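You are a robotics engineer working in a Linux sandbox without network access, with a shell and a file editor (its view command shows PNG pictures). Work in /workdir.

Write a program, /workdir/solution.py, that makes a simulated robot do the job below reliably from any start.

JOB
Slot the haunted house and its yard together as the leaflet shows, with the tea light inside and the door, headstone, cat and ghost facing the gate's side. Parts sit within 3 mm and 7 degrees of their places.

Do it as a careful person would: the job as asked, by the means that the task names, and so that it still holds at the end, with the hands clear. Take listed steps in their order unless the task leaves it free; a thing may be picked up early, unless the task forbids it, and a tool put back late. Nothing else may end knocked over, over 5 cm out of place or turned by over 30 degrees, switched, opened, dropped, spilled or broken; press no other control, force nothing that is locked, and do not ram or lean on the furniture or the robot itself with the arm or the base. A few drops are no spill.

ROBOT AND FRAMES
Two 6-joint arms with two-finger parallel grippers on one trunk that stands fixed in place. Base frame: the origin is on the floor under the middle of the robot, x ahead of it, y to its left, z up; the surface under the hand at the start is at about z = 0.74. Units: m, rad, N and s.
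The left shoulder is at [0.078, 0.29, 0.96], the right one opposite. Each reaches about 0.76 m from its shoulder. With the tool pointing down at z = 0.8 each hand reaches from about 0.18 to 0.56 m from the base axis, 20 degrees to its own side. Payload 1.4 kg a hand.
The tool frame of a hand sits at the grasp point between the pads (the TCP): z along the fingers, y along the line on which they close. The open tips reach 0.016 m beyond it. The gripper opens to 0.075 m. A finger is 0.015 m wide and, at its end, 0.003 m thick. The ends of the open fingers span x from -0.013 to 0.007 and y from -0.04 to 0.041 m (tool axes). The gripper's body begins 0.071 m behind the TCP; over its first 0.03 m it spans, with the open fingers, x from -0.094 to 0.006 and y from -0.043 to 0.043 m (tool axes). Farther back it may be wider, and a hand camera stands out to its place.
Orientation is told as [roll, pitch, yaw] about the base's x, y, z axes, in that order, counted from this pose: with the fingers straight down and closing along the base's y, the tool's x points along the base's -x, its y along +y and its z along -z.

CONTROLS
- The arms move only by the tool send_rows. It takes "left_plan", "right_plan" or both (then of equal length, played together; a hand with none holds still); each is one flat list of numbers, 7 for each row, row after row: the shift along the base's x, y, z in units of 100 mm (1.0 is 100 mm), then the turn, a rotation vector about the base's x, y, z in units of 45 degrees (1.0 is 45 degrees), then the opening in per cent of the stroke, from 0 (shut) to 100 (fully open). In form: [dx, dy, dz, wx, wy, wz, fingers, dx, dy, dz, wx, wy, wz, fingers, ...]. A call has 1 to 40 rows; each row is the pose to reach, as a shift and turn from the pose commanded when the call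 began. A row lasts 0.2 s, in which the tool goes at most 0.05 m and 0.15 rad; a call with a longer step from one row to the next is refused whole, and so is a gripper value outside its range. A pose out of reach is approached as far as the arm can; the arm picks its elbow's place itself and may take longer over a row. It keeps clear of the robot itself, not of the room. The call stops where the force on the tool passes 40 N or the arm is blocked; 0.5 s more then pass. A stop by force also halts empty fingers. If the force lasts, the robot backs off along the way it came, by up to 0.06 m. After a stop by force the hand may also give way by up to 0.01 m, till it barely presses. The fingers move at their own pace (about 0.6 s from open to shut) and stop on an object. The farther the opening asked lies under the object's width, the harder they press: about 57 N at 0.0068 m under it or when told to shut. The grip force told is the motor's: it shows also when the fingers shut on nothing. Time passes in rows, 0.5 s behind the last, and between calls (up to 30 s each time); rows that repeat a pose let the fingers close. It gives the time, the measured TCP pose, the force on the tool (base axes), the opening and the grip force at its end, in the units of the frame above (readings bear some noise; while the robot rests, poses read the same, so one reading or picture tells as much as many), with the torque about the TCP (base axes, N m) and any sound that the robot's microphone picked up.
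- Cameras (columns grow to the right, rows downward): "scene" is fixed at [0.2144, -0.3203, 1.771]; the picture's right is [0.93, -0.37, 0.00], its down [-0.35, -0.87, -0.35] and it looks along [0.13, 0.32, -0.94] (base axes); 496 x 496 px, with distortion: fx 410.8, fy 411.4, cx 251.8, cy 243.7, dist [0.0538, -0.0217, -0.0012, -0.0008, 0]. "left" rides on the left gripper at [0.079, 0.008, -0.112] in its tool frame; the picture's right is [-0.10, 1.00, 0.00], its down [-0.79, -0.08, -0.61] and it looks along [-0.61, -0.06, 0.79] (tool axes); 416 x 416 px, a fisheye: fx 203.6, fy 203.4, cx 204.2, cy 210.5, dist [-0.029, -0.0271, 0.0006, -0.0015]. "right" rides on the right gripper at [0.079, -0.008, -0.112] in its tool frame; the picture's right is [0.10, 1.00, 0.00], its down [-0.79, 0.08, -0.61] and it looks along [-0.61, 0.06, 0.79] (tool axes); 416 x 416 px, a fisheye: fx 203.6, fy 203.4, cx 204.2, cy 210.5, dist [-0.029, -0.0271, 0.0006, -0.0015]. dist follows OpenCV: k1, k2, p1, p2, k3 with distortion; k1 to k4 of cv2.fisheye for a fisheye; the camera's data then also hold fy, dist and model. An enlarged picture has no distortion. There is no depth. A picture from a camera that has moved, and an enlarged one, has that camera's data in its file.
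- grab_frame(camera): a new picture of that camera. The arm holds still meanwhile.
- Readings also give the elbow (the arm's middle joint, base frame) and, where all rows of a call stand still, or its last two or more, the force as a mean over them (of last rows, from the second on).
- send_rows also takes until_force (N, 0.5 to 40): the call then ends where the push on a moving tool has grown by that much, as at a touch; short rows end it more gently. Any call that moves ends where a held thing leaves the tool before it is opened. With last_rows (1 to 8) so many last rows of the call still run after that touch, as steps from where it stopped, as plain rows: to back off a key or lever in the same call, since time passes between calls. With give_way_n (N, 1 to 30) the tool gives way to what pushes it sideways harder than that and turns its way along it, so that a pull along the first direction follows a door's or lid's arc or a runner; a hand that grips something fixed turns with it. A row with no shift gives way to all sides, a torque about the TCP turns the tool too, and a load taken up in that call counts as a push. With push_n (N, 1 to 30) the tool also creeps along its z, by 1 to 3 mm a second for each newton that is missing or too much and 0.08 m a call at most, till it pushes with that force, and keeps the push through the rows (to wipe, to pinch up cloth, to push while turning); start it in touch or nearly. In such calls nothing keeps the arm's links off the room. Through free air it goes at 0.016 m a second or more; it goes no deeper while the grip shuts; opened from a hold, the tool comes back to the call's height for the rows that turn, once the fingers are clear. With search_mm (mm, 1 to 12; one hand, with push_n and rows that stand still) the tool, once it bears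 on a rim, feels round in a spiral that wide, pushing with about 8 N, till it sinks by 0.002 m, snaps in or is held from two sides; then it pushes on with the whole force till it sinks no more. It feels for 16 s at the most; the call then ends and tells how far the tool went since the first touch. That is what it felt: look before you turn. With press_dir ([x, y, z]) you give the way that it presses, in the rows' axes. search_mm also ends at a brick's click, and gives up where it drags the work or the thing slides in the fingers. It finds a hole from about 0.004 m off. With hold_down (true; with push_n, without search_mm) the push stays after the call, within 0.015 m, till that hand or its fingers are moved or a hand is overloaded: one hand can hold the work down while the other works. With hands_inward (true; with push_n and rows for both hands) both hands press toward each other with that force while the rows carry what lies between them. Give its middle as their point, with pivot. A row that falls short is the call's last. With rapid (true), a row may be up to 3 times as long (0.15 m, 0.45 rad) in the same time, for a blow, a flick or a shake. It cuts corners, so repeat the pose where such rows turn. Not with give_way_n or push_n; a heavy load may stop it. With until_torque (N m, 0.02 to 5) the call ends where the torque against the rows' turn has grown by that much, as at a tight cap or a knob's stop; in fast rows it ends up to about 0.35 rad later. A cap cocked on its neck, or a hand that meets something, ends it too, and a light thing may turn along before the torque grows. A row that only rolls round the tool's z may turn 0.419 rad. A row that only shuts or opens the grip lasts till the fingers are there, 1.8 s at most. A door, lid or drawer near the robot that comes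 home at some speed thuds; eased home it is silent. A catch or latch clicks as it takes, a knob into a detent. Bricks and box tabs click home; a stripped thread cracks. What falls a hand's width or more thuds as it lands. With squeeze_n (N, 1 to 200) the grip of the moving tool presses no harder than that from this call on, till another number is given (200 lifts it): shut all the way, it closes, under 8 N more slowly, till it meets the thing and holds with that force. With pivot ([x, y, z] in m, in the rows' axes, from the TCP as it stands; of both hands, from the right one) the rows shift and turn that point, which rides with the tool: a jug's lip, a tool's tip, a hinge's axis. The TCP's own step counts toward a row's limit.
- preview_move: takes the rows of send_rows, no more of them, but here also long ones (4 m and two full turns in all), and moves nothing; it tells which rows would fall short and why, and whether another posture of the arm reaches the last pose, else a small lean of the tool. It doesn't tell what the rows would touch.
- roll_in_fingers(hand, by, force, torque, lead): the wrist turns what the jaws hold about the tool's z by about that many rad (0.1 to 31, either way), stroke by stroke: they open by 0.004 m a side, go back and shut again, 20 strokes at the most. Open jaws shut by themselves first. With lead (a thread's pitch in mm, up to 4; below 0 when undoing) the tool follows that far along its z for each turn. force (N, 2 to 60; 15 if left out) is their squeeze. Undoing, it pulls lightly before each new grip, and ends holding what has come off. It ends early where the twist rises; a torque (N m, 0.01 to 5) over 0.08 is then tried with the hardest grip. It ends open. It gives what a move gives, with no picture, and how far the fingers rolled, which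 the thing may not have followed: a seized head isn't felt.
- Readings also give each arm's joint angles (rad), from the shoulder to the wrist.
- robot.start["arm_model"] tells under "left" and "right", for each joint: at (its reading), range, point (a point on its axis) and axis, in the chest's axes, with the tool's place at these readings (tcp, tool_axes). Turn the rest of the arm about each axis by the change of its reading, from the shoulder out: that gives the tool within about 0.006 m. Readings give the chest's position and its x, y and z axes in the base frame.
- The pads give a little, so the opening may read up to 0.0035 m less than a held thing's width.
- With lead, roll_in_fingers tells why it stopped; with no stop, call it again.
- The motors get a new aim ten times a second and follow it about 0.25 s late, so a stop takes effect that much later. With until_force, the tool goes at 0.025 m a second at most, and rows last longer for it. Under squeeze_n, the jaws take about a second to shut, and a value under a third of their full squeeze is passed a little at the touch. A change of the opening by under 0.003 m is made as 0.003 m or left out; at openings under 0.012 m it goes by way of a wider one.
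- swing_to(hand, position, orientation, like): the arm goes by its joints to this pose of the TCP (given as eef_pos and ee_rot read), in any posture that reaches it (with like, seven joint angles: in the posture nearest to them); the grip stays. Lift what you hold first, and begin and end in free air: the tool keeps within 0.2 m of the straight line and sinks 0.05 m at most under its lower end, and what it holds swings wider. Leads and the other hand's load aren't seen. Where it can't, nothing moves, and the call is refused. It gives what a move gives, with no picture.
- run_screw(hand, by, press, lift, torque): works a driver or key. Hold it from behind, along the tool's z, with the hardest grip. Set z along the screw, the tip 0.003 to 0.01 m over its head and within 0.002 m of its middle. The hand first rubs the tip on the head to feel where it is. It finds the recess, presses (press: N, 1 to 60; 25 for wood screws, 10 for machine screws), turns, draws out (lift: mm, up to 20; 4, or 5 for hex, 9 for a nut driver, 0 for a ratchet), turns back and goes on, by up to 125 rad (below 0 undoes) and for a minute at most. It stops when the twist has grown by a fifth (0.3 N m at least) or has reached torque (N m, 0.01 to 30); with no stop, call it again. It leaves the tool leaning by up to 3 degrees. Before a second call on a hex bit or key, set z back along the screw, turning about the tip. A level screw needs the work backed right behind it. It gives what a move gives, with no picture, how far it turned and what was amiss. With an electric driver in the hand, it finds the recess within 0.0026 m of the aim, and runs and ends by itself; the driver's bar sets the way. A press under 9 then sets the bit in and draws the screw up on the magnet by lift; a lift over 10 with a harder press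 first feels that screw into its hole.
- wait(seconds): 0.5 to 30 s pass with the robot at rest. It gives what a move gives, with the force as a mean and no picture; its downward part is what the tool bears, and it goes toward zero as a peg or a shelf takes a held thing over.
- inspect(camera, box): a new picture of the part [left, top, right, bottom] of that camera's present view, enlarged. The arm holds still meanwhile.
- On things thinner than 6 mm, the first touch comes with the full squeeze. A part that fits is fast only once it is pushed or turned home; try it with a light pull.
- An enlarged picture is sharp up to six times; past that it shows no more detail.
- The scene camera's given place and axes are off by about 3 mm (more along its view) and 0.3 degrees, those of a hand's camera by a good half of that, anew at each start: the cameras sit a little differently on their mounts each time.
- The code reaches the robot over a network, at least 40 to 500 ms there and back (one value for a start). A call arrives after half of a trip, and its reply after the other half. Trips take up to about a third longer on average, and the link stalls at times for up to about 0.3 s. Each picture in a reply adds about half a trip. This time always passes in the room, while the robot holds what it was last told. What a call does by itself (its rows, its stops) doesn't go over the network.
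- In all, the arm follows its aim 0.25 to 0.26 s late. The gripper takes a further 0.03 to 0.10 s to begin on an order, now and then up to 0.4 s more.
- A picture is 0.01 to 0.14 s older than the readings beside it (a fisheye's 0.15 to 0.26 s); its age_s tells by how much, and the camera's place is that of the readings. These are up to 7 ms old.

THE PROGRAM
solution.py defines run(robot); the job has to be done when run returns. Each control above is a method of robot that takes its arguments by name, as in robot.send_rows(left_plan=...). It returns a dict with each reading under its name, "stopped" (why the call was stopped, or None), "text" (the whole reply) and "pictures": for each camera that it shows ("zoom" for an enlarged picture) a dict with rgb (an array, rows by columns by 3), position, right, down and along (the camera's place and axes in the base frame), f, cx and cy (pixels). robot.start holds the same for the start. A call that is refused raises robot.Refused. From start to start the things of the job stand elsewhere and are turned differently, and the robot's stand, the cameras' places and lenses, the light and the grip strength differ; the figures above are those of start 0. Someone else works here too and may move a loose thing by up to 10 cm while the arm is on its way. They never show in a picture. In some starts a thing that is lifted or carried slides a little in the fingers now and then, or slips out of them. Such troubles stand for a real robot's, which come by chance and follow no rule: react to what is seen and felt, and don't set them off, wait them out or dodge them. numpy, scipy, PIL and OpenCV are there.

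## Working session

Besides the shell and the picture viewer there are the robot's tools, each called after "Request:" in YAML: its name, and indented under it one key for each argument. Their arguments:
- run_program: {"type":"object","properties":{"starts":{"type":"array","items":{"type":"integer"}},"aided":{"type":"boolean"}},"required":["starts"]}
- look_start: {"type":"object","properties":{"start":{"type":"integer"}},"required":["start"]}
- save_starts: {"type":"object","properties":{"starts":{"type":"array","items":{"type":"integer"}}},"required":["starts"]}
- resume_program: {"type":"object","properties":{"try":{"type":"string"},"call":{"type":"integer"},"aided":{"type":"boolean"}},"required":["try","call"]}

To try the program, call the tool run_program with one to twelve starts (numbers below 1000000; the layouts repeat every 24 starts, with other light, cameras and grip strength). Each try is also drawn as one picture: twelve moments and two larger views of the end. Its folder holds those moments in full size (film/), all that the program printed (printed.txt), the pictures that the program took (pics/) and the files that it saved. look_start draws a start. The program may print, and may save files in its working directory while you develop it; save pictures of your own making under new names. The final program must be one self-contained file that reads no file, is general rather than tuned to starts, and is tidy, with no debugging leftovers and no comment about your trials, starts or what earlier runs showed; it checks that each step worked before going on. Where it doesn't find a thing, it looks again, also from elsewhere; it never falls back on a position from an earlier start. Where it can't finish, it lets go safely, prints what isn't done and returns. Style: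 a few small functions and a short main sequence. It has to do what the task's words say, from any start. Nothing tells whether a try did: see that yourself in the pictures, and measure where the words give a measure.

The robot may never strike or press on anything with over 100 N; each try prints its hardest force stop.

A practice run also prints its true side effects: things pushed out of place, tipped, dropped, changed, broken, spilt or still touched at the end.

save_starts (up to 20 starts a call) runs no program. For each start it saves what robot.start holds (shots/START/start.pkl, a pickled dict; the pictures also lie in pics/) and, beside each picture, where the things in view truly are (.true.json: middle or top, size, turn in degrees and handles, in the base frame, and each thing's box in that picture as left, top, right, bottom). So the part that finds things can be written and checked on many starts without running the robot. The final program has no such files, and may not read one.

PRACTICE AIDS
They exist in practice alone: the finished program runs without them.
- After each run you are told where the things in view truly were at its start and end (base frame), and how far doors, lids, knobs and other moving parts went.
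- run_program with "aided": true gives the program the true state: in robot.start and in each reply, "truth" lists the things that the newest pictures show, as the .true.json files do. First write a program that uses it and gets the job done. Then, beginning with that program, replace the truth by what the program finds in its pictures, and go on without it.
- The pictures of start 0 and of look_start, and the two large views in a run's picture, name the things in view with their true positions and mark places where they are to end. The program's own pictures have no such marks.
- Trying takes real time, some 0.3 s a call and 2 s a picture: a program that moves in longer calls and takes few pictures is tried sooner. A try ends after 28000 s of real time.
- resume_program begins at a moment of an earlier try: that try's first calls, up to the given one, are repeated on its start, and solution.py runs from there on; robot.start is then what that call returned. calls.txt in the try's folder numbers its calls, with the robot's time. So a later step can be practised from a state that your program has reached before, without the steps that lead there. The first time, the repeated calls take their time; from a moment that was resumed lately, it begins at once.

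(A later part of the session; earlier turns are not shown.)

```bash
cd /workdir/dev; cat src/c_vision.py src/d_arm.py
```

```text
# ---------------------------------------------------------------- seeing

class View:
    """An enlarged picture (it has no distortion), its camera's pose, and the bodies that are right before it."""

    def __init__(self, picture, camera, screens=()):
        self.rgb = cv2.GaussianBlur(picture["rgb"].astype(np.float32), (0, 0), 0.7)
        self.focal, self.centre = picture["f"], np.array([picture["cx"], picture["cy"]])
        self.size = len(self.rgb)
        self.camera, self.screens = camera, screens
        self.maps = {}

    def project(self, points):
        local = (points - self.camera[:3, 3]) @ self.camera[:3, :3]
        return self.focal * local[..., :2] / np.maximum(local[..., 2:], 0.005) + self.centre

    def rays(self, pixels):
        return unit(np.c_[(pixels - self.centre) / self.focal, np.ones(len(pixels))] @ self.camera[:3, :3].T)

    def holds(self, points, border=3):
        pixels = self.project(points)
        return ((pixels > border) & (pixels < self.size - 1 - border)).all(-1)

    def colours(self, pixels):
        pixels = np.atleast_3d(pixels).astype(np.float32)
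        return cv2.remap(self.rgb, pixels, None, cv2.INTER_LINEAR, borderMode=cv2.BORDER_REPLICATE)

    def silhouette(self, bodies, scale=1.0):
        """A mask of the pixels that these bodies, each a (solid, pose) pair, cover."""
        mask = np.zeros((round(self.size * scale),) * 2, np.float32)
        for solid, T in bodies:
            for piece in solid.pieces:
                pixels = np.clip((self.project(apply(T, piece * MM)) + 0.5) * scale - 0.5, -3000, 3000)
                cv2.fillConvexPoly(mask, cv2.convexHull(np.int32(pixels * 8)), 1, shift=3)
        return mask

    def edge_map(self, reach):
        """For eight directions, how strong an edge lies within reach of each pixel, beyond the clutter there."""
        if not self.maps:
            soft = cv2.GaussianBlur(np.sqrt(self.rgb), (0, 0), 0.8)
            across, down = (cv2.Sobel(soft, -1, *order) for order in ((1, 0), (0, 1)))
            tensor = (across * across - down * down).sum(2) + 2j * (across * down).sum(2)
            strength = np.sqrt(abs(tensor))
            ridge = np.clip((strength / (cv2.dilate(strength, np.ones((3, 3))) + 1e-3) - 0.6) * 4, 0, 1)
            strength = ridge * strength ** 2 / (strength ** 2 + 2.0 ** 2)
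            self.maps[0] = [np.float32(strength * np.clip(2 * np.cos(np.angle(tensor) - k * np.pi / 4) - 0.8, 0, 1))
                            for k in range(8)]
        if reach not in self.maps:
            disc = cv2.getStructuringElement(cv2.MORPH_ELLIPSE, (2 * (reach // 2) + 1,) * 2)
            near = [cv2.GaussianBlur(cv2.dilate(m, disc), (0, 0), reach / 2) for m in self.maps[0]]
            self.maps[reach] = np.pad([m - 0.7 * cv2.blur(m, (41, 41)) for m in near], ((0, 0), (1, 1), (1, 1)))
        return self.maps[reach]


class Edges:
    """Points on the edges that a view should show of some bodies, each a (solid, pose) pair."""

    def __init__(self, view, bodies, others=(), border=3):
        self.view, eye = view, view.camera[:3, 3]
        found = [np.zeros((0, 9))]
        for solid, T in bodies:
            shown = solid.showing(apply(inv(T), eye)) & view.holds(apply(T, solid.points), border)
            found.append(np.c_[apply(T, solid.points[shown]), solid.tangents[shown] @ T[:3, :3].T,
                               solid.dark_side[shown] @ T[:3, :3].T])
        found = np.vstack(found)
        foreshortened = abs((unit(found[:, :3] - eye) * found[:, 3:6]).sum(1)) > 0.97
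        found = found[~foreshortened]
        for solid, T, margin in [*[(*body, -0.15 * MM) for body in bodies], *others]:
            found = found[~solid.hides(apply(inv(T), eye), apply(inv(T), found[:, :3]), margin)]
        self.points, self.tangents, self.dark_side = found[:, :3], found[:, 3:6], found[:, 6:]

    def image(self, motion):
        """The points' pixels and the edges' normals there, once the bodies have made this motion."""
        pixels = self.view.project(apply(motion, self.points))
        along = unit(self.view.project(apply(motion, self.points + self.tangents * 0.1 * MM)) - pixels)
        return pixels, along[:, ::-1] * [1, -1]

    def flow(self, motion, pivot):
        """How the pixels move with small shifts and turns about the pivot."""
        points = apply(motion, self.points)
        nudged = [points + axis * 1e-5 for axis in np.eye(3)]
        nudged += [points + np.cross(axis * 1e-5, points - pivot) for axis in np.eye(3)]
        return ((self.view.project(np.array(nudged)) - self.view.project(points)) / 1e-5).transpose(1, 2, 0)

    def scores(self, motions, reach):
        """How well the picture's edges agree with each of many motions."""
        some = slice(None, None, 1 + len(self.points) // (900 // max(reach, 3)))
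        normals = self.image(motions[0])[1][some]
        direction = np.round(np.arctan2(normals[:, 1], normals[:, 0]) * 8 / np.pi).astype(int) % 8
        points = np.float32(self.points[some]) @ np.float32(motions[:, :3, :3]).transpose(0, 2, 1)
        pixels = np.clip(self.view.project(points + motions[:, None, :3, 3]) + 1.5, 0, self.view.size + 1).astype(int)
        return self.view.edge_map(reach)[direction, pixels[..., 1], pixels[..., 0]].sum(1) * some.step

    def measure(self, motion, reach):
        """How far along its normal the picture's edge lies from each point, and whether there is one."""
        pixels, normals = self.image(motion)
        offsets = np.arange(-reach - 2, reach + 2.1, 0.5)
        line = pixels[:, None] + offsets[:, None] * normals[:, None]
        along = (normals[:, ::-1] * [1, -1])[:, None]
        before, on, after = (self.view.colours(line + k * along) for k in (-1.5, 0, 1.5))
        profile, askew = (before + on + after) / 3, np.linalg.norm(after - before, axis=2)[:, 2:-3] / 2
        change, offsets = profile[:, 3:] - profile[:, :-3], (offsets[3:] + offsets[:-3]) / 2
        darker = ((self.view.project(apply(motion, self.points + self.dark_side * 0.1 * MM)) - pixels) * normals).sum(1)
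        strength = np.linalg.norm(change, axis=2) * (change.sum(2) * darker[:, None] <= 0)
        left, middle, right = strength[:, :-2], strength[:, 1:-1], strength[:, 2:]
        peaks = (middle > left) & (middle >= right) & (askew < 0.5 * middle)
        best = (peaks * np.sqrt(middle) * np.exp(-0.5 * (offsets[1:-1] / reach) ** 2)).argmax(1)
        a, b, c, peak = (values[np.arange(len(best)), best] for values in (left, middle, right, peaks))
        offset = offsets[1:-1][best] + np.clip(0.25 * (a - c) / np.minimum(a - 2 * b + c, -1e-6), -0.5, 0.5)
        return offset, normals, peak * np.clip(b / 6 - 0.5, 0, 1) * self.view.holds(apply(motion, self.points))


def motions_of(steps, pivot):
    """The rigid motions that shift the pivot and turn about it by these steps."""
    motions = np.tile(np.eye(4), (len(steps), 1, 1))
    motions[:, :3, :3] = Rotation.from_rotvec(steps[:, 3:]).as_matrix()
    motions[:, :3, 3] = pivot + steps[:, :3] - motions[:, :3, :3] @ pivot
    return motions


def search(sights, pivot, doubt):
    """The step within the doubt (a covariance) that best lays the edges on the pictures, coarse to fine."""
    random = np.random.default_rng(0)
    root = np.linalg.cholesky(doubt)
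    flow = np.vstack([edges.flow(np.eye(4), pivot).reshape(-1, 6) for edges in sights]) @ root
    power, modes = np.linalg.eigh(flow.T @ flow * 2 / len(flow))
    pixels = np.sqrt(np.maximum(power, 1e-9))
    kept, width = np.zeros((1, 6)), np.minimum(1.2, pixels)
    for reach in [r for r in (12, 6, 3) if np.prod(1 + pixels / r) > 15 * r / 12 and r < pixels[-1]] + [2, 2]:
        count = int(np.clip(25 * np.prod(1 + 2 * width * pixels / reach), 300, 12000))
        tried = np.vstack([kept, kept[random.integers(len(kept), size=count)] + random.normal(size=(count, 6)) * width])
        motions = motions_of(tried @ modes.T @ root.T, pivot)
        score = sum(edges.scores(motions, reach) for edges in sights) / len(flow) * 400 - (tried ** 2).sum(1) / 2
        kept = tried[np.argsort(-score)[:max(6, count // 150)]]
        width = np.minimum(0.5 * reach / pixels, np.minimum(0.4, pixels))
    return root @ modes @ kept[0]


def fit(sights, pivot, doubt, coarse=True):
    """The step that the bodies seem to have made, what the pictures tell of it, and the share of edges found."""
    sights = [edges for edges in sights if len(edges.points) > 5]
    if not sights:
        return np.zeros(6), np.zeros((6, 6)), 0.0
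    step = search(sights, pivot, doubt) if coarse else np.zeros(6)
    for reach in (3, 2, 1.5, 1.5):
        motion = motions_of(step[None], pivot)[0]
        rows, offsets, weights = [], [], []
        for edges in sights:
            offset, normals, weight = edges.measure(motion, reach)
            rows.append(np.einsum("np,npk->nk", normals, edges.flow(motion, pivot + step[:3])))
            offsets.append(offset)
            weights.append(weight)
        rows, offsets, weights = np.vstack(rows), np.concatenate(offsets), np.concatenate(weights)
        change = np.zeros(6)
        for _ in range(4):
            trust = weights / (1 + ((offsets - rows @ change) / (0.5 * reach)) ** 2) ** 2
            told = (rows.T * trust) @ rows / (1 + trust.sum() / 60)
            pull = (rows.T * trust) @ offsets / (1 + trust.sum() / 60)
            change = np.linalg.solve(told + inv(doubt), pull - inv(doubt) @ step)
        step = step + change
    return step, told, float((weights * (abs(offsets - rows @ change) < 1.3)).mean())


# ---------------------------------------------------------------- the arms

DOWN = np.diag([-1.0, 1, -1])
LIMITS = np.array([[-2.583, 3.019], [-1.536, 2.059], [0.035, 3.054], [-1.536, 1.536], [0.035, 3.107], [-2.059, 2.059]])
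FRICTION = np.array([6, 22, -18, 15, 9, 11]) * 1e-3  # how far each joint lags its command; signed to cancel at the tool
STIFFNESS = np.array([80, 80, 80, 10, 10, 10])  # N m per rad
STROKE = 75 * MM
FINGER = Solid([[(x, y, z) for z, back, thick in levels for x in (6.5, back) for y in (0, thick)] for levels in (
    [(16, -5, 3), (-5, -22, 7)], [(-5, -22, 7), (-30, -45, 14)], [(-30, -45, 14), (-52, -94, 22), (-68, -94, 22)])], 3)
OTHER_FINGER = Solid([piece * [1, -1, 1] for piece in FINGER.pieces], 3)
PALM = Solid([box((-95, 7), (-47, 47), (-68, -85)), box((-95, -15), (-29, 29), (-85, -200))], 5)
CAMERA = Solid([box((-15, 102), (-22, 22), (-100, -140))], 5)
WRIST = Solid([box((-35, 78), (-36, 36), (-32, 35)), box((-35, 35), (-36, 36), (35, 110))], 8)
PLATFORM = Solid([box((-150, 150), (-440, 440), (830, 895))], 12)  # what the arms stand on, in the base frame
FOREARM = Solid([box((-30, 245), (-35, 35), (20, 95))], 12)


def fingers(tool, opening):
    return [(FINGER, tool @ pose(Y * opening / 2)), (OTHER_FINGER, tool @ pose(-Y * opening / 2))]


def gripper(tool, opening):
    return [*fingers(tool, opening), (PALM, tool), (CAMERA, tool)]


def slack(q):
    """How far the joints are from their limits and the elbow from being straight."""
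    return min((q - LIMITS[:, 0]).min(), (LIMITS[:, 1] - q).min(), (q[2] - 0.35) / 3)


def within_limits(q):
    return np.clip(q, LIMITS[:, 0] + [0, 0, 0.25, 0, 0, 0], LIMITS[:, 1])


def camera_pose(picture):
    return pose(picture["position"], np.array([picture["right"], picture["down"], picture["along"]]).T)


def enlarge(robot, name, lens, camera, points, least):
    """An enlarged picture that covers these points; lens is a plain picture of that camera."""
    local = apply(inv(camera), points)
    off_axis = np.arctan2(np.hypot(local[:, 0], local[:, 1]), local[:, 2])
    radius = np.minimum(off_axis, 0.95) if lens.get("model") == "fisheye" else np.tan(np.minimum(off_axis, 1.2))
    size = len(lens["rgb"])
    pixels = np.clip(unit(local[:, :2]) * radius[:, None] * lens["f"] + [lens["cx"], lens["cy"]], 0, size)
    half = np.clip(np.ptp(pixels, axis=0).max() / 2 + 8, least, size / 2)
    middle = (pixels.min(0) + pixels.max(0)) / 2
    if name != "scene":  # the gripper fills the picture's lower half
        middle[1] = np.clip(lens["cy"] + 25 - half, pixels[:, 1].max() + 8 - half, middle[1])
    middle = np.clip(middle, half, size - half)
    return robot.inspect(camera=name, box=[int(v) for v in (*(middle - half), *(middle + half))])["pictures"]["zoom"]


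class Arm:
    """One arm. It learns from its camera how far the hand truly lies from where the motors read it."""

    def __init__(self, robot, name):
        self.robot, self.name, self.side = robot, name, 1 if name == "left" else -1
        self.stand = np.eye(4)  # the robot's base in the job's frame
        self.lessons, self.weights = [], None
        self.lens = robot.start["pictures"][name]
        self.take(robot.start)
        self.mount = inv(self.frames(self.read)[-1]) @ camera_pose(self.lens)
        self.aim = self.sent = self.read
        self.sag, self.opening = np.zeros(6), STROKE
        self.part = self.grasp = self.held = None  # what it holds, how, and that part's pose in the tool's frame

    def frames(self, q):
        """The frames of the six joints and of the tool."""
        s, quarter = self.side, np.pi / 2
        links = [((0.06, 0.3 * s, 0.96), -s * q[0] * Z), ((0.02, 0, 0), q[1] * Y), ((0, 0, 0.264), (q[2] - quarter) * Y),
                 ((0.245, 0, 0.06), (q[3] - quarter) * Y), ((0, 0, -0.074), s * (q[4] - quarter) * X),
                 ((0, 0, 0), s * q[5] * Z), ((-0.044, 0, -0.1663), DOWN)]
        return list(itertools.accumulate([self.stand] + [pose(*link) for link in links], np.matmul))[1:]

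    def joints_for(self, tool):
        """The joint angles that the motors read at this pose, or None out of reach."""
        tool = inv(self.stand) @ tool
        R = tool[:3, :3] @ DOWN
        wrist = tool[:3, 3] + R @ [0.044, 0, 0.1663] - [0.06, 0.3 * self.side, 0.96]
        heading = np.arctan2(wrist[1], wrist[0])
        R = rot(-heading * Z) @ R
        pitch = np.arctan2(R[0, 2], R[2, 2])
        out, up = np.hypot(*wrist[:2]) - 0.02 + 0.074 * np.sin(pitch), wrist[2] + 0.074 * np.cos(pitch)
        upper, lower = 0.264, np.hypot(0.245, 0.06)
        cos = (out ** 2 + up ** 2 - upper ** 2 - lower ** 2) / (2 * upper * lower)
        if abs(cos) >= 1:
            return None
        shoulder = np.arctan2(out, up) - np.arctan2(lower * np.sqrt(1 - cos ** 2), upper + lower * cos)
        elbow = np.arccos(cos) + np.arctan2(0.06, 0.245)
        return np.array([-self.side * heading, shoulder, elbow, pitch - shoulder - elbow + np.pi,
                         np.pi / 2 - self.side * np.arcsin(R[1, 2]), self.side * np.arctan2(R[1, 0], R[1, 1])])

    # The hand's error is a Gaussian process: smooth errors of the joints, and fixed ones of the stand and the camera.

    def levers(self, q):
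        """How errors of the joints, and of the stand and the camera's mount, move the tool."""
        *joints, tool = self.frames(q)
        senses = (-self.side, 1, 1, 1, self.side, self.side)
        axes = np.array([frame[:3, k] * sense for frame, k, sense in zip(joints, (2, 1, 1, 1, 0, 2), senses)])
        arms = tool[:3, 3] - np.array([frame[:3, 3] for frame in joints])
        fixed = np.zeros((6, 9))
        fixed[:3, :3], fixed[:3, 3:6], fixed[3:, 6:] = np.eye(3) * 6 * MM, tool[:3, :3] * 2 * MM, tool[:3, :3] * 0.005
        return np.c_[np.cross(axes, arms), axes].T, fixed, tool

    @staticmethod
    def likeness(a, b):
        apart = ((a[..., None, :] - b) ** 2).sum(-1)
        return 0.03 ** 2 + 0.01 ** 2 * np.exp(-apart / 2) + 0.002 ** 2 * np.exp(-apart / 0.1)

    def learn(self, seen, doubt):
        joints, fixed, tool = self.levers(self.read)
        noise = doubt + joints @ joints.T * 0.001 ** 2
        self.lessons = self.lessons[-59:] + [(self.read, joints, fixed, gap(seen, tool), noise)]
        qs, joints, fixed, errors, noises = map(np.array, zip(*self.lessons))
        joints, fixed = joints.reshape(-1, 6), fixed.reshape(-1, 9)
        alike = joints @ joints.T * np.kron(self.likeness(qs, qs), np.ones((6, 6))) + fixed @ fixed.T
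        inverse = inv(alike + block_diag(*noises))
        self.weights = qs, joints, fixed, inverse, inverse @ errors.ravel()

    def expected(self, q, with_doubt=False):
        """Where the tool truly is when the motors read q."""
        joints, fixed, tool = self.levers(q)
        doubt = joints @ joints.T * (self.likeness(q, q[None]) + 0.001 ** 2) + fixed @ fixed.T
        if self.weights:
            qs, all_joints, all_fixed, inverse, weights = self.weights
            alike = joints @ all_joints.T * np.repeat(self.likeness(q, qs), 6) + fixed @ all_fixed.T
            tool = moved(tool, alike @ weights)
            doubt = doubt - alike @ inverse @ alike.T if with_doubt else None
        return (tool, doubt) if with_doubt else tool

    def solve(self, tool, margin=0.0):
        """The joint angles that truly put the tool at this pose, this far within their limits; else None."""
        nearer = pose(0.8 * tool[:3, 3] + 0.2 * apply(self.stand, np.array([0.06, 0.3 * self.side, 0.8])), tool[:3, :3])
        q = self.joints_for(tool)
        q = self.joints_for(nearer) if q is None else q
        for _ in range(2):
            if q is None or slack(q) < -0.25:
                return None
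            q = self.joints_for(tool @ inv(self.expected(q)) @ self.frames(q)[-1])
        return q if q is not None and slack(q) > margin else None

    def along(self, tools):
        """The joint angles for a row of poses."""
        path = [self.solve(tool) for tool in tools]
        if any(q is None for q in path):
            raise Trouble("a pose is out of reach")
        return path

    def pressing(self, tool, point, force):
        """The joint angles to aim at, so that at this pose of the tool a point of it presses with this force."""
        q = self.along([tool])[0]
        return q + self.levers(q)[0].T @ np.r_[force, np.cross(point - tool[:3, 3], force)] / STIFFNESS

    def bodies(self, q, opening):
        """The solids of hand, wrist and forearm."""
        frames, tool = self.frames(q), self.expected(q)
        return [*gripper(tool, opening), (WRIST, tool @ inv(frames[6]) @ frames[4]), (FOREARM, frames[2])]

    def take(self, reply):
        """Notes a reply's readings."""
        R = Rotation.from_euler("xyz", reply[self.name + "_ee_rot"]).as_matrix() @ DOWN
        read = self.joints_for(self.stand @ pose(reply[self.name + "_eef_pos"], R))
        coarse = np.delete(reply[self.name + "_joint angles"], 2)
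        self.read = read if read is not None and abs(read - coarse).max() < 0.01 else coarse
        self.width = reply[self.name + "_grip_width"]
        self.tool, self.doubt = self.expected(self.read, True)

    def play(self, path, opening=None, **options):
        """Sends joint angles as rows. Returns whether they ran to their end."""
        self.opening = self.opening if opening is None else opening
        for first in range(0, len(path), 40):
            start, rows = inv(self.stand) @ self.frames(self.sent)[-1], []
            for q in path[first:first + 40]:
                step = gap(inv(self.stand) @ self.frames(within_limits(q + self.sag))[-1], start)
                rows += [*step[:3] * 10, *step[3:] * 4 / np.pi, 100 * self.opening / STROKE]
            reply = self.robot.send_rows(**{self.name + "_plan": [float(v) for v in rows]}, **options)
            self.aim, self.sent = q, within_limits(q + self.sag)
            self.take(reply)
            if reply["stopped"]:
                print(f"The {self.name} arm was stopped: {reply['stopped']}")
                self.aim = self.sent = self.read
                return False
        return True

    def between(self, a, b, pace):
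        """Rows from a to b through the joints' space, the tool going at most pace a row."""
        way = [self.frames(a + (b - a) * share)[-1] for share in np.linspace(0, 1, 7)]
        longest = max(np.linalg.norm(gap(*pair).reshape(2, 3), axis=1) @ [1, 0.35] for pair in zip(way, way[1:]))
        count = max(1, int(np.ceil(6 * longest / pace)))
        return [a + (b - a) * (k + 1) / count for k in range(count)]

    def shaken(self, path, strength=1.0, fade=0):
        """The path with a slight tremble that keeps the joints from sticking, and some rows in which it fades."""
        sizes = [strength] * len(path) + list(np.linspace(1.6 * strength, 0.4, fade))
        path = [*path, *[path[-1]] * fade]
        return [q + FRICTION * size * (-1) ** k for k, (q, size) in enumerate(zip(path, sizes))] + [path[-1]]

    def note_sag(self):
        """Once the arm has settled in free air, what it falls short of its aim is added to later commands."""
        self.sag = np.clip(self.sag + 0.6 * (self.aim - self.read), -0.02, 0.02)

    def picture(self, points, least):
        camera = self.tool @ self.mount
        return View(enlarge(self.robot, self.name, self.lens, camera, points, least), camera)
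```

```bash
cd /workdir/dev; cat src/e_world.py src/f_find.py
```

```text
# ---------------------------------------------------------------- the work as it stands

TABLE = -8 * MM
ROOM = Solid([box((-200, 600), (-800, 800), (-40, -8)), box((330, 600), (-400, 400), (0, 300))], 1000)  # table, leaflet
REST = np.array([-1.2, -0.1, 1.85, 1.39, np.pi / 2, 0])


def clearance(bodies, obstacles, enough):
    """The least distance between two lists of bodies (roughly), counted up to enough."""
    least = enough
    for solid, T in bodies:
        centre = apply(T, solid.middle)
        for other, U in obstacles:
            if np.linalg.norm(centre - apply(U, other.middle)) < solid.radius + other.radius + least:
                M = inv(U) @ T
                least = min(least, other.nearest(apply(M, solid.points), least))
                if other.radius < 0.2:
                    least = min(least, solid.nearest(apply(inv(M), other.points), least))
    return least


class Work:
    """The robot, its cameras and what is known of every part."""

    def __init__(self, robot):
        self.robot = robot
        self.arms = [Arm(robot, "left"), Arm(robot, "right")]
        self.lens = robot.start["pictures"]["scene"]
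        self.camera = camera_pose(self.lens)
        self.parts = make_kit()

    def bodies(self, *but):
        """The parts that stand or lie somewhere."""
        but = [*but, *[arm.part for arm in self.arms]]
        return [(part.solid, part.pose) for part in self.parts if part.pose is not None and part not in but]

    def screens(self, *but):
        """What may stand between a camera and a part: other parts, and the robot where it is parked."""
        parked = [body for arm in self.arms if arm.parked() for body in arm.bodies(arm.aim, arm.opening)]
        return [*self.bodies(*but), *parked, (PLATFORM, self.arms[0].stand)]

    def obstacles(self, *but):
        return [*self.bodies(*but), (JIG, np.eye(4)), (ROOM, np.eye(4)), (PLATFORM, self.arms[0].stand)]

    def swing_aside(self, arm):
        """Takes the arm from its start to the robot's side, out of the scene camera's way."""
        arm.aim = arm.sent = np.array([-1.85, -0.1, 1.85, 1.39, np.pi / 2, 0])
        tool = inv(arm.stand) @ arm.frames(arm.aim)[-1]
        turn = Rotation.from_matrix(tool[:3, :3] @ DOWN).as_euler("xyz")
        arm.take(self.robot.swing_to(hand=arm.name, position=tool[:3, 3].tolist(), orientation=turn.tolist()))

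    def scene(self, points):
        return View(enlarge(self.robot, "scene", self.lens, self.camera, points, 45), self.camera)

    def find_board(self):
        """Finds the green plate with the scene camera, and makes its frame the frame of all that follows."""
        view = self.scene(np.array(box((0.15, 0.7), (-0.3, 0.3), (0.76,))))
        xs, ys = np.meshgrid(np.arange(0.1, 0.8, 0.002), np.arange(-0.45, 0.45, 0.002), indexing="ij")
        ground = np.dstack([xs, ys, np.full_like(xs, 0.74 - TABLE + TOP * MM)])
        red, green, _ = np.log(view.colours(view.project(ground)) + 8).transpose(2, 0, 1)
        best = (-np.inf,)
        for turn in np.arange(-44, 45, 2):
            plate, around = (cv2.fillConvexPoly(np.zeros((181, 181), np.float32), np.int32(
                cv2.boxPoints(((90, 90), size, float(-turn)))), 1) for size in ((130, 90), (160, 120)))
            match = cv2.filter2D(green - red, -1, plate / plate.sum() - (around - plate) / (around - plate).sum())
            best = max(best, (match.max(), turn, match.argmax()))
        board = pose(ground.reshape(-1, 3)[best[2]] - Z * TOP * MM, Z * best[1] * DEG)
        doubt = spread((6, 6, 8), (0.4, 0.4, 2))
        for _ in range(2):
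            view = self.scene(apply(board, np.array(box((-0.14, 0.2), (-0.2, 0.34), (0,)))))
            racked = [(solid, board @ T, MM) for solid, T in self.bodies()]
            step, _, found = fit([Edges(view, [(JIG, board)], racked)], board[:3, 3], doubt)
            board = moved(board, step)
            if found > 0.45:
                break
        else:
            raise Trouble("the board is not to be seen")
        self.camera = inv(board) @ self.camera
        for arm in self.arms:
            arm.stand = inv(pose(board[:3, 3], Z * np.arctan2(board[1, 0], board[0, 0])))
            arm.tool, arm.doubt = arm.expected(arm.read, True)
        return found

    def locate(self, arm, points, least=80):
        """Takes a picture of these points with the arm's camera, and finds the hand's pose from the jig's edges."""
        view = arm.picture(points, least)
        others = [(*body, 3 * MM) for body in gripper(arm.tool, arm.width)[:3]]
        others += [(*body, MM) for body in self.bodies()]
        others += [(arm.part.solid, arm.tool @ arm.held, 2 * MM)] if arm.part else []
        pivot = arm.tool[:3, 3]
        step, told, found = fit([Edges(view, [(JIG, np.eye(4))], others)], pivot, arm.doubt * 2)
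        if found > 0.45:
            arm.tool = inv(motions_of(step[None], pivot)[0]) @ arm.tool
            arm.learn(arm.tool, inv(told + inv(arm.doubt) * 0.01))
            arm.doubt = inv(told + inv(arm.doubt))
            view.camera = arm.tool @ arm.mount
        view.found, view.step = found, step
        return view

    def first_looks(self, arm):
        """Learns the arm's errors roughly, well above the plate."""
        for turn, height in ((0.3, 0.16), (1.2, 0.13), (0.8, 0.15)):
            options = [arm.solve(pose([x, y * arm.side, height], rot(Y * -lean) @ rot(Z * -turn * arm.side) @ DOWN), 0.05)
                       for lean in (0.2, 0.4) for x, y in ((0, 0.04), (-0.04, 0.08), (-0.08, 0.12))]
            self.travel(arm, next(q for q in options if q is not None))
            self.locate(arm, np.array(box((-0.13, 0.1), (-0.14, 0.2), (0,))))

    def see(self, view, part, T, doubt):
        """A part's pose in a picture, the covariance of its middle's pose, and the share of its edges found."""
        others = [*view.screens, *[(*body, 0.5 * MM) for body in self.bodies(part)], (JIG, np.eye(4), -0.5 * MM)]
        pivot = apply(T, part.solid.middle)
        step, told, found = fit([Edges(view, [(part.solid, T)], others)], pivot, doubt)
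        return motions_of(step[None], pivot)[0] @ T, inv(told + inv(doubt)), found

    def viewpoints(self, part, T, arms=None, wish=None):
        """Poses from which a hand's camera sees the part well, the best first, as (arm, joint angles, direction)."""
        target, points, options = apply(T, part.solid.middle), apply(T, part.solid.points[::9]), []
        obstacles, screens = [*self.obstacles(part), (part.solid, T)], self.bodies(part)
        line = rot(Y * -0.3) @ Z
        for arm, heading, lean, distance in itertools.product(
                arms or self.arms, np.arange(-120, 121, 30) * DEG, (0, 0.4, 0.8, 1.15), (0.21, 0.27, 0.35)):
            R = rot(Z * heading) @ rot(Y * -lean) @ DOWN
            q = arm.solve(pose(target - R @ (arm.mount[:3, 3] + line * distance), R), 0.06)
            if q is not None:
                way, eye = R @ line, target - R @ line * distance
                cost = 6 * distance + 0.5 * (arm.aim[0] <= REST[0]) + 0.2 * abs(q - arm.aim).max()
                cost += 2 * np.linalg.norm(way - wish) if wish is not None else 2 * abs(way[2] + 0.7)
                cost += 4 * np.any([solid.hides(apply(inv(U), eye), apply(inv(U), points), 0) for solid, U in screens], 0).mean()
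                options.append((cost, arm, q, way))
        for _, arm, q, way in sorted(options, key=lambda option: option[0]):
            if clearance(arm.bodies(q, arm.opening), obstacles, 0.03) > 0.022:
                yield arm, q, way

    def room(self, arm, q, opening, obstacles, enough):
        """How much room the arm and what it holds have at these joint angles."""
        bodies = arm.bodies(q, opening)
        return clearance(bodies + ([(arm.part.solid, bodies[2][1] @ arm.held)] if arm.part else []), obstacles, enough)

    def travel(self, arm, goal, opening=None, settle=True):
        """Goes through free air to these joint angles, after the other arm has made way."""
        other = self.arms[1 - self.arms.index(arm)]
        if goal is not REST and other.aim[0] > REST[0]:
            self.travel(other, REST, settle=False)
        opening = arm.opening if opening is None else opening
        obstacles, width = self.obstacles(), max(opening, arm.width)
        ends = [self.room(arm, q, width, obstacles, 0.02) for q in (arm.aim, goal)]

        def free(path):
            tools = np.array([arm.frames(q)[-1][:3, 3] for q in (arm.aim, *path)])
            gone = np.cumsum(np.linalg.norm(np.diff(tools, axis=0), axis=1))
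            needed = np.minimum(np.minimum(ends[0] + 0.25 * gone, ends[1] + 0.25 * (gone[-1] - gone)) - 2 * MM, 0.018)
            return all(self.room(arm, path[k], width, obstacles, 0.02) > needed[k]
                       for k in np.random.default_rng(0).permutation(len(path)))

        for corners in self.ways(arm, goal):
            legs = list(zip([arm.aim, *corners], [*corners, goal]))
            if free([q for leg in legs for q in arm.between(*leg, 0.015)]):
                path = [q for leg in legs for q in [*arm.between(*leg, 0.042), leg[1]]]
                if not arm.play(path + (arm.shaken([goal], fade=10) if settle else []), opening):
                    raise Trouble("the arm was stopped on its way")
                return arm.note_sag() if settle else None
        raise Trouble("there is no free way")

    @staticmethod
    def ways(arm, goal):
        """Lists of corners for a way to the goal, the simplest first."""
        def lifted(q, height):
            for share in (0, 0.3, 0.6):
                above = arm.solve(raised(arm.expected(q), height * (1 - share)), 0.02)
                if above is not None:
                    return above - [0, 2.2 * height * share, 0, 0, 0, 0]
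            return q - [0, 2.2 * height, 0, 0, 0, 0]

        yield []
        for a, b in sorted(itertools.product((0, 0.03, 0.06, 0.1, 0.14), repeat=2), key=sum)[1:]:
            yield [lifted(q, height) for q, height in ((arm.aim, a), (goal, b)) if height]
        for height, pull in itertools.product((0.03, 0.07, 0.12), (0.5, 1)):
            corners = [lifted(q, height) for q in (arm.aim, goal)]
            yield [corners[0], *[q + pull * np.r_[0, ([0, 1.5, 1.3] - q[1:4]), 0, 0] for q in corners], corners[1]]


# ---------------------------------------------------------------- finding loose parts

GROUND = np.dstack(np.meshgrid(np.arange(-0.176, 0.36, 0.002), np.arange(-0.6, 0.6, 0.002), [0.0], indexing="ij"))
GROUND_TONES = np.array([(0.2, 0.23, 0.28), (0.355, 0.155, 0.07), (0, 0, 0)])  # of table, board and plate


def storey(points):
    """0 over the table, 1 over the board and 2 over the plate."""
    x, y = points[..., 0] / MM, points[..., 1] / MM
    return ((abs(x - 35) < 165) & (abs(y) < 330)).astype(int) + ((abs(x) < 90) & (abs(y) < 130))


def ground_height(points):
    return np.array([TABLE, 0, TOP * MM])[storey(points)]


def tones(rgb):
    """Redness, blueness and brightness, as logarithms."""
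    red, green, blue = np.moveaxis(np.log(rgb + 8), -1, 0)
    return np.stack([red - green, blue - green, (red + green + blue) / 3], -1)


def colour_cast(view):
    """What the camera and the light add to every tone, judged by the ground."""
    points = GROUND[12:-20:5, ::5].reshape(-1, 3)
    points = points[view.holds(points)]
    return np.median(tones(view.colours(view.project(points)[None])[0]) - GROUND_TONES[storey(points)], 0)


def resemblance(view, cast, part):
    """How much each pixel looks like the part, and unlike the ground."""
    shades = tones(view.rgb) - cast

    def like(tone, leeway):
        return 1 / (1 + (((shades - np.float32(tone)) ** 2) @ np.float32(leeway) ** -2 / 2.5) ** 2)

    ground = np.max([like(tone, (0.04, 0.06, 0.35)) for tone in GROUND_TONES], 0)
    return np.float32(like(part.tone, (0.13, 0.2, 0.45)) * (1 - ground))


def blobs(view, like, part):
    """Places where something of the part's colour and size may lie, the likeliest first."""
    ground = GROUND + Z * np.sort(part.solid.reach)[0]
    like = cv2.remap(like, np.float32(view.project(ground)), None, cv2.INTER_LINEAR)
    size = max(np.sort(part.solid.reach)[:2].mean() / 0.002 * 0.7, 4)
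    match = cv2.GaussianBlur(like, (0, 0), size) - cv2.GaussianBlur(like, (0, 0), 2.5 * size)
    for _ in range(5):
        best = np.unravel_index(match.argmax(), match.shape)
        if match[best] > 0.04:
            yield ground[best]
        cv2.circle(match, (int(best[1]), int(best[0])), int(part.solid.radius / 0.003) + 5, 0, -1)


def slid(T, middle, eye, ray, lift):
    """The pose shifted so that a point of it lies on this ray from the eye, higher by lift."""
    return pose(eye + ray * (middle[2] + lift - eye[2]) / ray[2] - middle) @ T


def guesses(view, like, part, place):
    """Each way of resting and each heading, shifted to where its outline covers most of the part's colour."""
    eye = view.camera[:3, 3]
    scale = min(1, 16 * np.linalg.norm(place - eye) / view.focal / part.solid.radius)
    gain = np.pad(cv2.resize(like - 0.3, (round(view.size * scale),) * 2, interpolation=cv2.INTER_AREA), 14, "edge")
    for tilt in part.tilts:
        for heading in np.arange(0, 360 if tilt else 360 / part.alike, 30 if part.alike == 12 else 15):
            T = pose(place * [1, 1, 0], Z * heading * DEG) @ part.solid.resting(Y * tilt * DEG)
            _, score, _, shift = cv2.minMaxLoc(cv2.matchTemplate(gain, view.silhouette([(part.solid, T)], scale), cv2.TM_CCORR))
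            middle = apply(T, part.solid.middle)
            ray = view.rays(view.project(middle[None]) + (np.array(shift) - 14) / scale)[0]
            for height in (TABLE, 0, TOP * MM):
                U = slid(T, middle, eye, ray, height)
                below = ground_height(apply(U, part.solid.middle) + np.array(box((-4, 4), (-4, 4), (0,))) * MM)
                if height in below:
                    yield score, U


def resting_doubt(part, T):
    """How far a part that seems to rest so may be off: little in height and tilt where it stands on level ground."""
    corners = apply(T, part.solid.corners)
    feet = corners[corners[:, 2] < corners[:, 2].min() + 2 * MM]
    level = np.ptp(storey(feet[:, None] + np.array(box((-5, 5), (-5, 5), (0,))) * MM)) == 0
    if T[2, 2] < 0.9 or not (level or part.solid is not ROOF):
        return spread((4, 4, 4), (7, 7, 10))
    return spread((4, 4, 0.4 if level else 4), (0.3, 0.3, 8 if part.alike < 12 else 0.3))


def identify(work, view, cast, part, place):
    """The part's best pose near a place in this picture, as (score, pose, doubt)."""
    like, covered = resemblance(view, cast, part), view.silhouette(work.screens(part))
    options = sorted(guesses(view, np.where(covered > 0, np.minimum(like, 0.3), like), part, place), key=lambda o: -o[0])
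    nudges = motions_of(np.array(list(itertools.product(*[(-2 * MM, 0, 2 * MM)] * 2, *[(0,)] * 4))), place)

    def edge_score(T):
        edges = Edges(view, [(part.solid, T)])
        return edges.scores(nudges, 6).max() / (len(edges.points) + 10) if len(edges.points) > 5 else -1

    options = sorted([T for score, T in options[:40] if score > 0.6 * options[0][0]], key=edge_score, reverse=True)
    best = (0, None, None)
    for T in options[:4] + [T for T in options[4:] if T[2, 2] > 0.9][:1]:
        T, doubt, found = work.see(view, part, T, resting_doubt(part, T))
        mask = view.silhouette([(part.solid, T)])
        shown = (like * mask * (1 - covered)).sum() / (mask.sum() + 1)
        best = max(best, (found * min(1, shown / 0.4) * (1 if T[2, 2] > 0.9 else 0.93), T, doubt), key=lambda b: b[0])
    return best


def spot(work, part, overview, look):
    """Seeks the part in an overview and in closer pictures, which look(points) takes. Returns whether it was found."""
    cast, best = colour_cast(overview), (0, None, None)
    covered = cv2.dilate(overview.silhouette(work.screens(part)), np.ones((3, 3)))
    for place in blobs(overview, resemblance(overview, cast, part) * (1 - covered), part):
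        view = look(place + np.array(box(*[(-1, 1)] * 2, (0,))) * (part.solid.radius + 0.02))
        result = identify(work, view, cast, part, place)
        trace("spot", view, part=part.name, T=result[1], score=result[0], at=place / MM)
        best = max(best, result, key=lambda b: b[0])
        if best[0] > 0.66:
            break
    if best[0] > 0.45:
        _, part.pose, part.doubt = best
        part.slotted = False
    return best[0] > 0.45
```

```bash
cd /workdir/dev; cat src/h_build.py; cat rec.py x.sh build.py; cat e10.py
```

```text
# ---------------------------------------------------------------- taking and fitting

def backed(tool, distance):
    return tool @ pose(-Z * distance)


def approach_length(solid, grasp):
    """How far the open hand has to draw back to be clear of the part."""
    for distance in np.arange(0.03, 0.1, 0.01):
        if clearance(fingers(backed(grasp.tool, distance), 0), [(solid, np.eye(4))], 0.02) > 0.011:
            break
    return distance


def rate(work, arm, part, T, grasp, opening, rise):
    """What it costs to hold the part at pose T so, to come or go, and to lift it by rise; infinite if impossible."""
    tool = T @ grasp.tool
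    poses = []
    for pose_ in (tool, raised(tool, rise), backed(tool, 0.05)):
        poses.append(arm.solve(pose_, 0.03))
        if poses[-1] is None:
            return np.inf
    obstacles = work.obstacles(part)
    own = clearance(gripper(grasp.tool, opening)[2:], [(part.solid, np.eye(4))], 0.02)
    room = min(own, *[clearance(arm.bodies(q, opening), obstacles, 0.012) for q in poses])
    if room < 1.5 * MM:
        return np.inf
    return (0.012 / room - 1) * 0.8 + max(0, 0.25 - min(map(slack, poses))) * 8


def choose(work, part, goals, avoid=()):
    """The arm, grasp and goal that suit best, as (cost, arm, grasp, goal)."""
    best = (np.inf, None, None, None)
    rise = (part.rise + 14) * MM
    for grasp, arm in itertools.product(sorted(part.grasps, key=lambda g: g.cost), work.arms):
        cost = grasp.cost + 0.3 * (arm.aim[0] <= REST[0]) + 1.5 * sum(grasp is g for g in avoid)
        if cost >= best[0] or (part.pose @ grasp.tool)[2, 2] > -0.3:
            continue
        cost += rate(work, arm, part, part.pose, grasp, grasp.opening, 0.025)
        for goal in goals:
            if cost < best[0] and (goal @ grasp.tool)[2, 2] < -0.3:
                total = cost + rate(work, arm, part, goal, grasp, min(grasp.width + 0.009, STROKE), rise)
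                best = min(best, (total, arm, grasp, goal), key=lambda choice: choice[0])
    return best


def glide(arm, tool, pace=0.006, fade=10, opening=None, free=True):
    """Moves the tool straight to a pose, trembling slightly, and lets it settle there."""
    start = arm.expected(arm.aim)
    step = gap(tool, start)
    count = int(np.ceil(max(np.linalg.norm(step[:3]) / pace, np.linalg.norm(step[3:]) / (4 * pace), 1)))
    if not arm.play(arm.shaken(arm.along(straight(start, tool, count)), fade=fade), opening):
        raise Trouble("the hand was stopped")
    if fade and free:
        arm.note_sag()


def take(work, arm, part, grasp):
    """Looks at the part from near, grips it and lifts it."""
    distance = approach_length(part.solid, grasp)
    work.travel(arm, arm.along([backed(part.pose @ grasp.tool, distance)])[0], grasp.opening)
    view = work.locate(arm, apply(part.pose, part.solid.corners))
    seen, _, found = work.see(arm, view, part, part.pose, part.doubt + spread(0.3, 0.1))
    trace("pre", view, part=part.name, T=seen, found=found, d=gap(seen, part.pose))
    if found < 0.35:
        raise Trouble(f"the {part.name} is not where it was")
    if not (part.rack and grasp.flat):
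        part.pose = seen
    tool = part.pose @ grasp.tool
    if not grasp.flat:
        glide(arm, backed(tool, 0.018))
        view = work.locate(arm, apply(part.pose, part.solid.corners))
        part.pose, _, found = work.see(arm, view, part, part.pose, part.doubt + spread(0.3, 0.1))
        trace("near", view, part=part.name, T=part.pose, found=found, d=gap(arm.tool, backed(tool, 0.018)))
        tool = part.pose @ grasp.tool
    glide(arm, tool, 0.007, free=False)
    before = gap(arm.tool, tool)
    arm.play([arm.aim] * 5, 0.0)
    trace("grip", None, width=arm.width, d=before)
    if not -4 * MM < arm.width - grasp.width < 3 * MM or arm.width < MM:
        arm.play([arm.aim] * 3, grasp.opening)
        glide(arm, backed(arm.tool, distance), fade=0)
        raise Trouble(f"the fingers missed the {part.name}")
    off = inv(grasp.tool) @ inv(part.pose) @ arm.tool
    flat = pose(off[:3, 3] * [1, 0, 1], rotvec(off[:3, :3]) * [0, 1, 0])
    arm.part, arm.grasp, arm.held = part, grasp, inv(grasp.tool @ flat)
    glide(arm, raised(arm.tool, 0.022), 0.005, fade=0)


def check_hold(work, arm):
    """Finds the hand's pose and the held part's pose in it."""
    part = arm.part
    view = work.locate(arm, apply(arm.tool @ arm.held, part.solid.corners))
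    doubt = spread((1.5, 1.5, 1.5), (0.3, 1.2, 0.3) if arm.grasp.flat else (2, 5, 2), arm.tool)
    lever = np.eye(6)
    lever[:3, 3:] = np.cross(np.eye(3), (arm.tool @ arm.held - arm.tool)[:3, 3]).T
    seen, _, found = work.see(arm, view, part, arm.tool @ arm.held, lever @ doubt @ lever.T)
    trace("hold", view, part=part.name, T=seen, found=found, d=gap(inv(arm.tool) @ seen, arm.held), width=arm.width)
    if found > 0.3:
        arm.held = inv(arm.tool) @ seen
    return found


class Seating:
    """How a held part finds its place: tilted so that one corner leads, and pressed with small, set forces."""

    def __init__(self, arm, goal):
        part, self.arm, self.goal = arm.part, arm, goal
        eye = apply(inv(arm.held), arm.mount[:3, 3])
        signs = np.r_[np.where(eye[:2] < 0, -1, 1), 0]
        if part.notches:
            way, corner = -Y * signs[1], Y * signs[1] * max(part.notches)
            tilt = np.cross(way, Z) * (5 if len(part.notches) == 1 else 2.5)
        elif len(part.foot) == 1:
            way = unit(eye * [1, 1, 0])
            corner, tilt = way * part.foot[0] / 2, np.cross(Z, way) * 6
        else:
            way, corner = unit(signs), signs * np.r_[part.foot, 0] / 2
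            tilt = np.cross(Z, signs * [5, np.clip(200 / part.foot[1], 4, 7), 0])
        self.corner, self.way, self.tilt = apply(goal, corner * MM), goal[:3, :3] @ way, goal[:3, :3] @ tilt * DEG
        self.state = {}

    def tool(self, height, shift=0, lean=0, twist=0):
        """The tool's pose with the corner so high and so far on (mm), and the part leant and twisted (degrees)."""
        turn = about(self.corner, self.tilt * lean + Z * twist * DEG)
        return pose((Z * height + self.way * shift) * MM) @ turn @ self.goal @ inv(self.arm.held)

    def aim(self, down=0, on=0, aside=0, **place):
        """The joint angles to aim at for a pose and for forces (N) down, on along the corner's way and aside."""
        point = self.goal[:3, 3] + (self.corner - self.goal[:3, 3]) * place["lean"] + Z * place["height"] * MM
        return self.arm.pressing(self.tool(**place), point, self.way * on + np.cross(Z, self.way) * aside - Z * down)

    def off(self):
        """How far the leading corner is from its place, in mm."""
        return (apply(self.arm.tool @ self.arm.held @ inv(self.goal), self.corner) - self.corner) / MM

    def run(self, *stages):
        """Goes through stages, each a number of rows and the values that change in them; returns the corner's height."""
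        path = []
        for count, changes in stages:
            before, self.state = self.state, {**self.state, **changes}
            for share in (np.arange(count) + 1) / count:
                path.append(self.aim(**{name: before.get(name, 0) * (1 - share) + value * share
                                        for name, value in self.state.items()}))
        if not self.arm.play(self.arm.shaken(path)):
            raise Trouble("the hand was stopped")
        trace("stage", None, d=np.r_[self.off() * MM, gap(self.arm.tool @ self.arm.held, self.goal)[3:]],
              s=" ".join(f"{n[0]}{v:.1f}" for n, v in self.state.items() if v))
        return self.off()[2]

    def enter(self):
        """Sets the corner in, slides it home and rights the part there."""
        depth = self.arm.part.depth
        if self.arm.part.notches:
            self.run((10, dict(height=depth + 4)), (3, dict(height=depth + 2, lean=1)))
        height = self.run((2, dict(height=depth)), (3, dict(down=2.5)), (6, dict(on=2, shift=0)))
        height = self.run((3, dict(height=height, on=3, twist=1.5)), (3, dict(twist=-1.5)), (2, dict(twist=0)))
        return self.run((6, dict(height=height, lean=0, down=3.5)), (2, dict(twist=1.5)), (3, dict(twist=-1.5, on=1.5)),
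                        (2, dict(twist=0, on=0)))

    def press_home(self, height):
        """Presses the part down with a wiggle that grows while it sticks."""
        size = 1.0
        for _ in range(8):
            if height < 1 or size > 2.2:
                break
            before = height
            height = self.run((3, dict(height=max(height - 2, 0), down=2 + 2 * size, on=size, twist=size, lean=0.1 * size)),
                              (3, dict(on=0, aside=size, twist=-size, lean=0)),
                              (3, dict(on=-size, aside=0, twist=size, lean=-0.1 * size)),
                              (3, dict(on=0, aside=-size, twist=-size, lean=0)), (2, dict(aside=0, twist=0)))
            size += 0.5 * (height > before - 2)
        return height


def seat(work, arm, part, goal):
    """Fits the held part into its place. Returns whether it went home."""
    way = Seating(arm, goal)
    hover = dict(height=part.rise + 3.5, shift=-1.8, lean=0 if part.notches else 1)
    work.travel(arm, arm.along([raised(way.tool(**hover), 6 * MM)])[0])
    check_hold(work, arm)
    for attempt in range(3):
        glide(arm, way.tool(**hover), 0.004)
        check_hold(work, arm)
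        trace("hover", None, d=gap(arm.tool, way.tool(**hover)), sag=arm.sag * 1000, way=way.way)
        way.state = hover
        height = way.press_home(way.enter())
        way.run((4, dict(height=height, down=0.5)))
        check_hold(work, arm)
        trace("end", None, d=gap(arm.tool @ arm.held, goal))
        if gap(arm.tool @ arm.held, goal)[2] < 2 * MM:
            return True
        way.run((2 + int(part.rise - height) // 4, dict(height=part.rise + 6, down=0)))
    return False


def release(work, arm):
    part, grasp = arm.part, arm.grasp
    part.pose = arm.tool @ arm.held
    arm.play([arm.aim] * 3, min(grasp.width + 0.011, STROKE))
    arm.part = None
    glide(arm, backed(arm.tool, approach_length(part.solid, grasp)), 0.009, fade=0)

import pickle,sys,time
np.set_printoptions(precision=3,suppress=True,linewidth=170)
LOG=[]
def mmdeg(s): return ' '.join(f'{x:6.2f}' for x in np.r_[s[:3]/MM,s[3:]/DEG])
def keepv(tag,v,**k):
    LOG.append(dict(tag=tag,rgb=np.uint8(v.raw['rgb']),f=v.focal,cx=v.centre[0],cy=v.centre[1],camera=v.camera.copy(),**k))
def dump(): pickle.dump(LOG,open('log.pkl','wb'))
_vi=View.__init__
def _init(self,picture,*a): _vi(self,picture,*a); self.raw=picture
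View.__init__=_init
import signal,os,traceback
def _late(*a):
    traceback.print_stack();print('WATCHDOG',flush=True)
    try: dump()
    finally: os._exit(3)
def watchdog(s): signal.signal(signal.SIGALRM,_late);signal.alarm(s)
watchdog(600)
T0=time.time()
def trace(tag,v,**k):
    o=f'{time.time()-T0:4.0f} {tag:6}'
    if 'd' in k: o+=' '+mmdeg(k['d'])
    if v is not None: o+=f' #{len(LOG)} cam {getattr(v,"found",0):.2f} {np.linalg.norm(getattr(v,"step",np.zeros(6))[:3])/MM:.1f}mm'
    for n,x in k.items():
        if n not in('d','T'): o+=f' {n}='+(f'{x:.3g}' if isinstance(x,float) else str(np.round(x,1)) if isinstance(x,np.ndarray) else str(x))
    print(o,flush=True)
    if v is not None:
        W=globals().get('W');a=W and min(W.arms,key=lambda a:np.linalg.norm((a.tool@a.mount-v.camera)[:3,3]))
        keepv(tag,v,**{**k,**dict(tool=a.tool.copy(),width=a.width,poses={p.name:p.pose for p in W.parts if p is not a.part})})
#!/bin/bash
# x.sh experiment.py : builds solution.py = library + recorder + experiment
cd /workdir/dev; cat rec.py $1 > /tmp/x.py; python3 build.py /tmp/x.py; python3 -c "import ast;ast.parse(open('/workdir/solution.py').read());import lib"
"""Concatenates src/*.py; `from build import *` gives the library for experiments."""
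import glob, sys
def text(): return ''.join(open(f).read() for f in sorted(glob.glob('/workdir/dev/src/*.py')))
if __name__=='__main__':
    open('/workdir/dev/lib.py','w').write(text())
    if len(sys.argv)>1: open('/workdir/solution.py','w').write(text()+(open(sys.argv[1]).read() if sys.argv[1]!='final' else ''))
watchdog(570)
NAMES=['stone gable','door wall','right window wall','left window wall','trunk','tree top','cat','ghost','left fence']
def run(robot):
    global W
    W=w=Work(robot)
    for a in w.arms: w.swing_aside(a)
    print(w.find_board(),inv(w.arms[0].stand)[:3,3])
    for a in w.arms[::-1]: w.first_looks(a)
    P={p.name:p for p in w.parts};S=w.arms[0].stand
    for n,x,y,yaw in [('roof',.501,-.323,77+90),('tower',.532,-.208,-108),('spire',.37,-.27,0),('tea light',.37,-.35,0)]:
        P[n].pose=pose([x-.34,y+.065,0],Z*yaw*DEG)
    try:
        for n,xy in [('orange pumpkin', [0.218, -0.0514]), ('yellow pumpkin', [-0.138, -0.1919])]:
            P[n].pose=pose([*xy,-.008])
            for wish in [(1,0,-.3),(.2,-1,-.4)]:
                a,q,way=next(w.viewpoints(P[n],P[n].pose,None,unit(np.array(wish))))
                w.travel(a,q);v=w.locate(a,apply(P[n].pose,P[n].solid.corners),110);trace('wide',v,part=n,T=P[n].pose,way=way)
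                trace('zoom',a.picture(apply(P[n].pose,P[n].solid.corners),36),part=n,T=P[n].pose)
    except Exception: traceback.print_exc()
    for p in w.parts:
        try:
            if p.name in NAMES:
                c,a,g,goal=choose(w,p,p.places())
                print('=====',p.name,c,a.name,g.flat,g.tool[:3,2])
                take(w,a,p,g)
                if not seat(w,a,p,goal): break
                release(w,a);p.pose=goal
        except Exception:
            traceback.print_exc()
            if any(a.part for a in w.arms): break
    dump()
```

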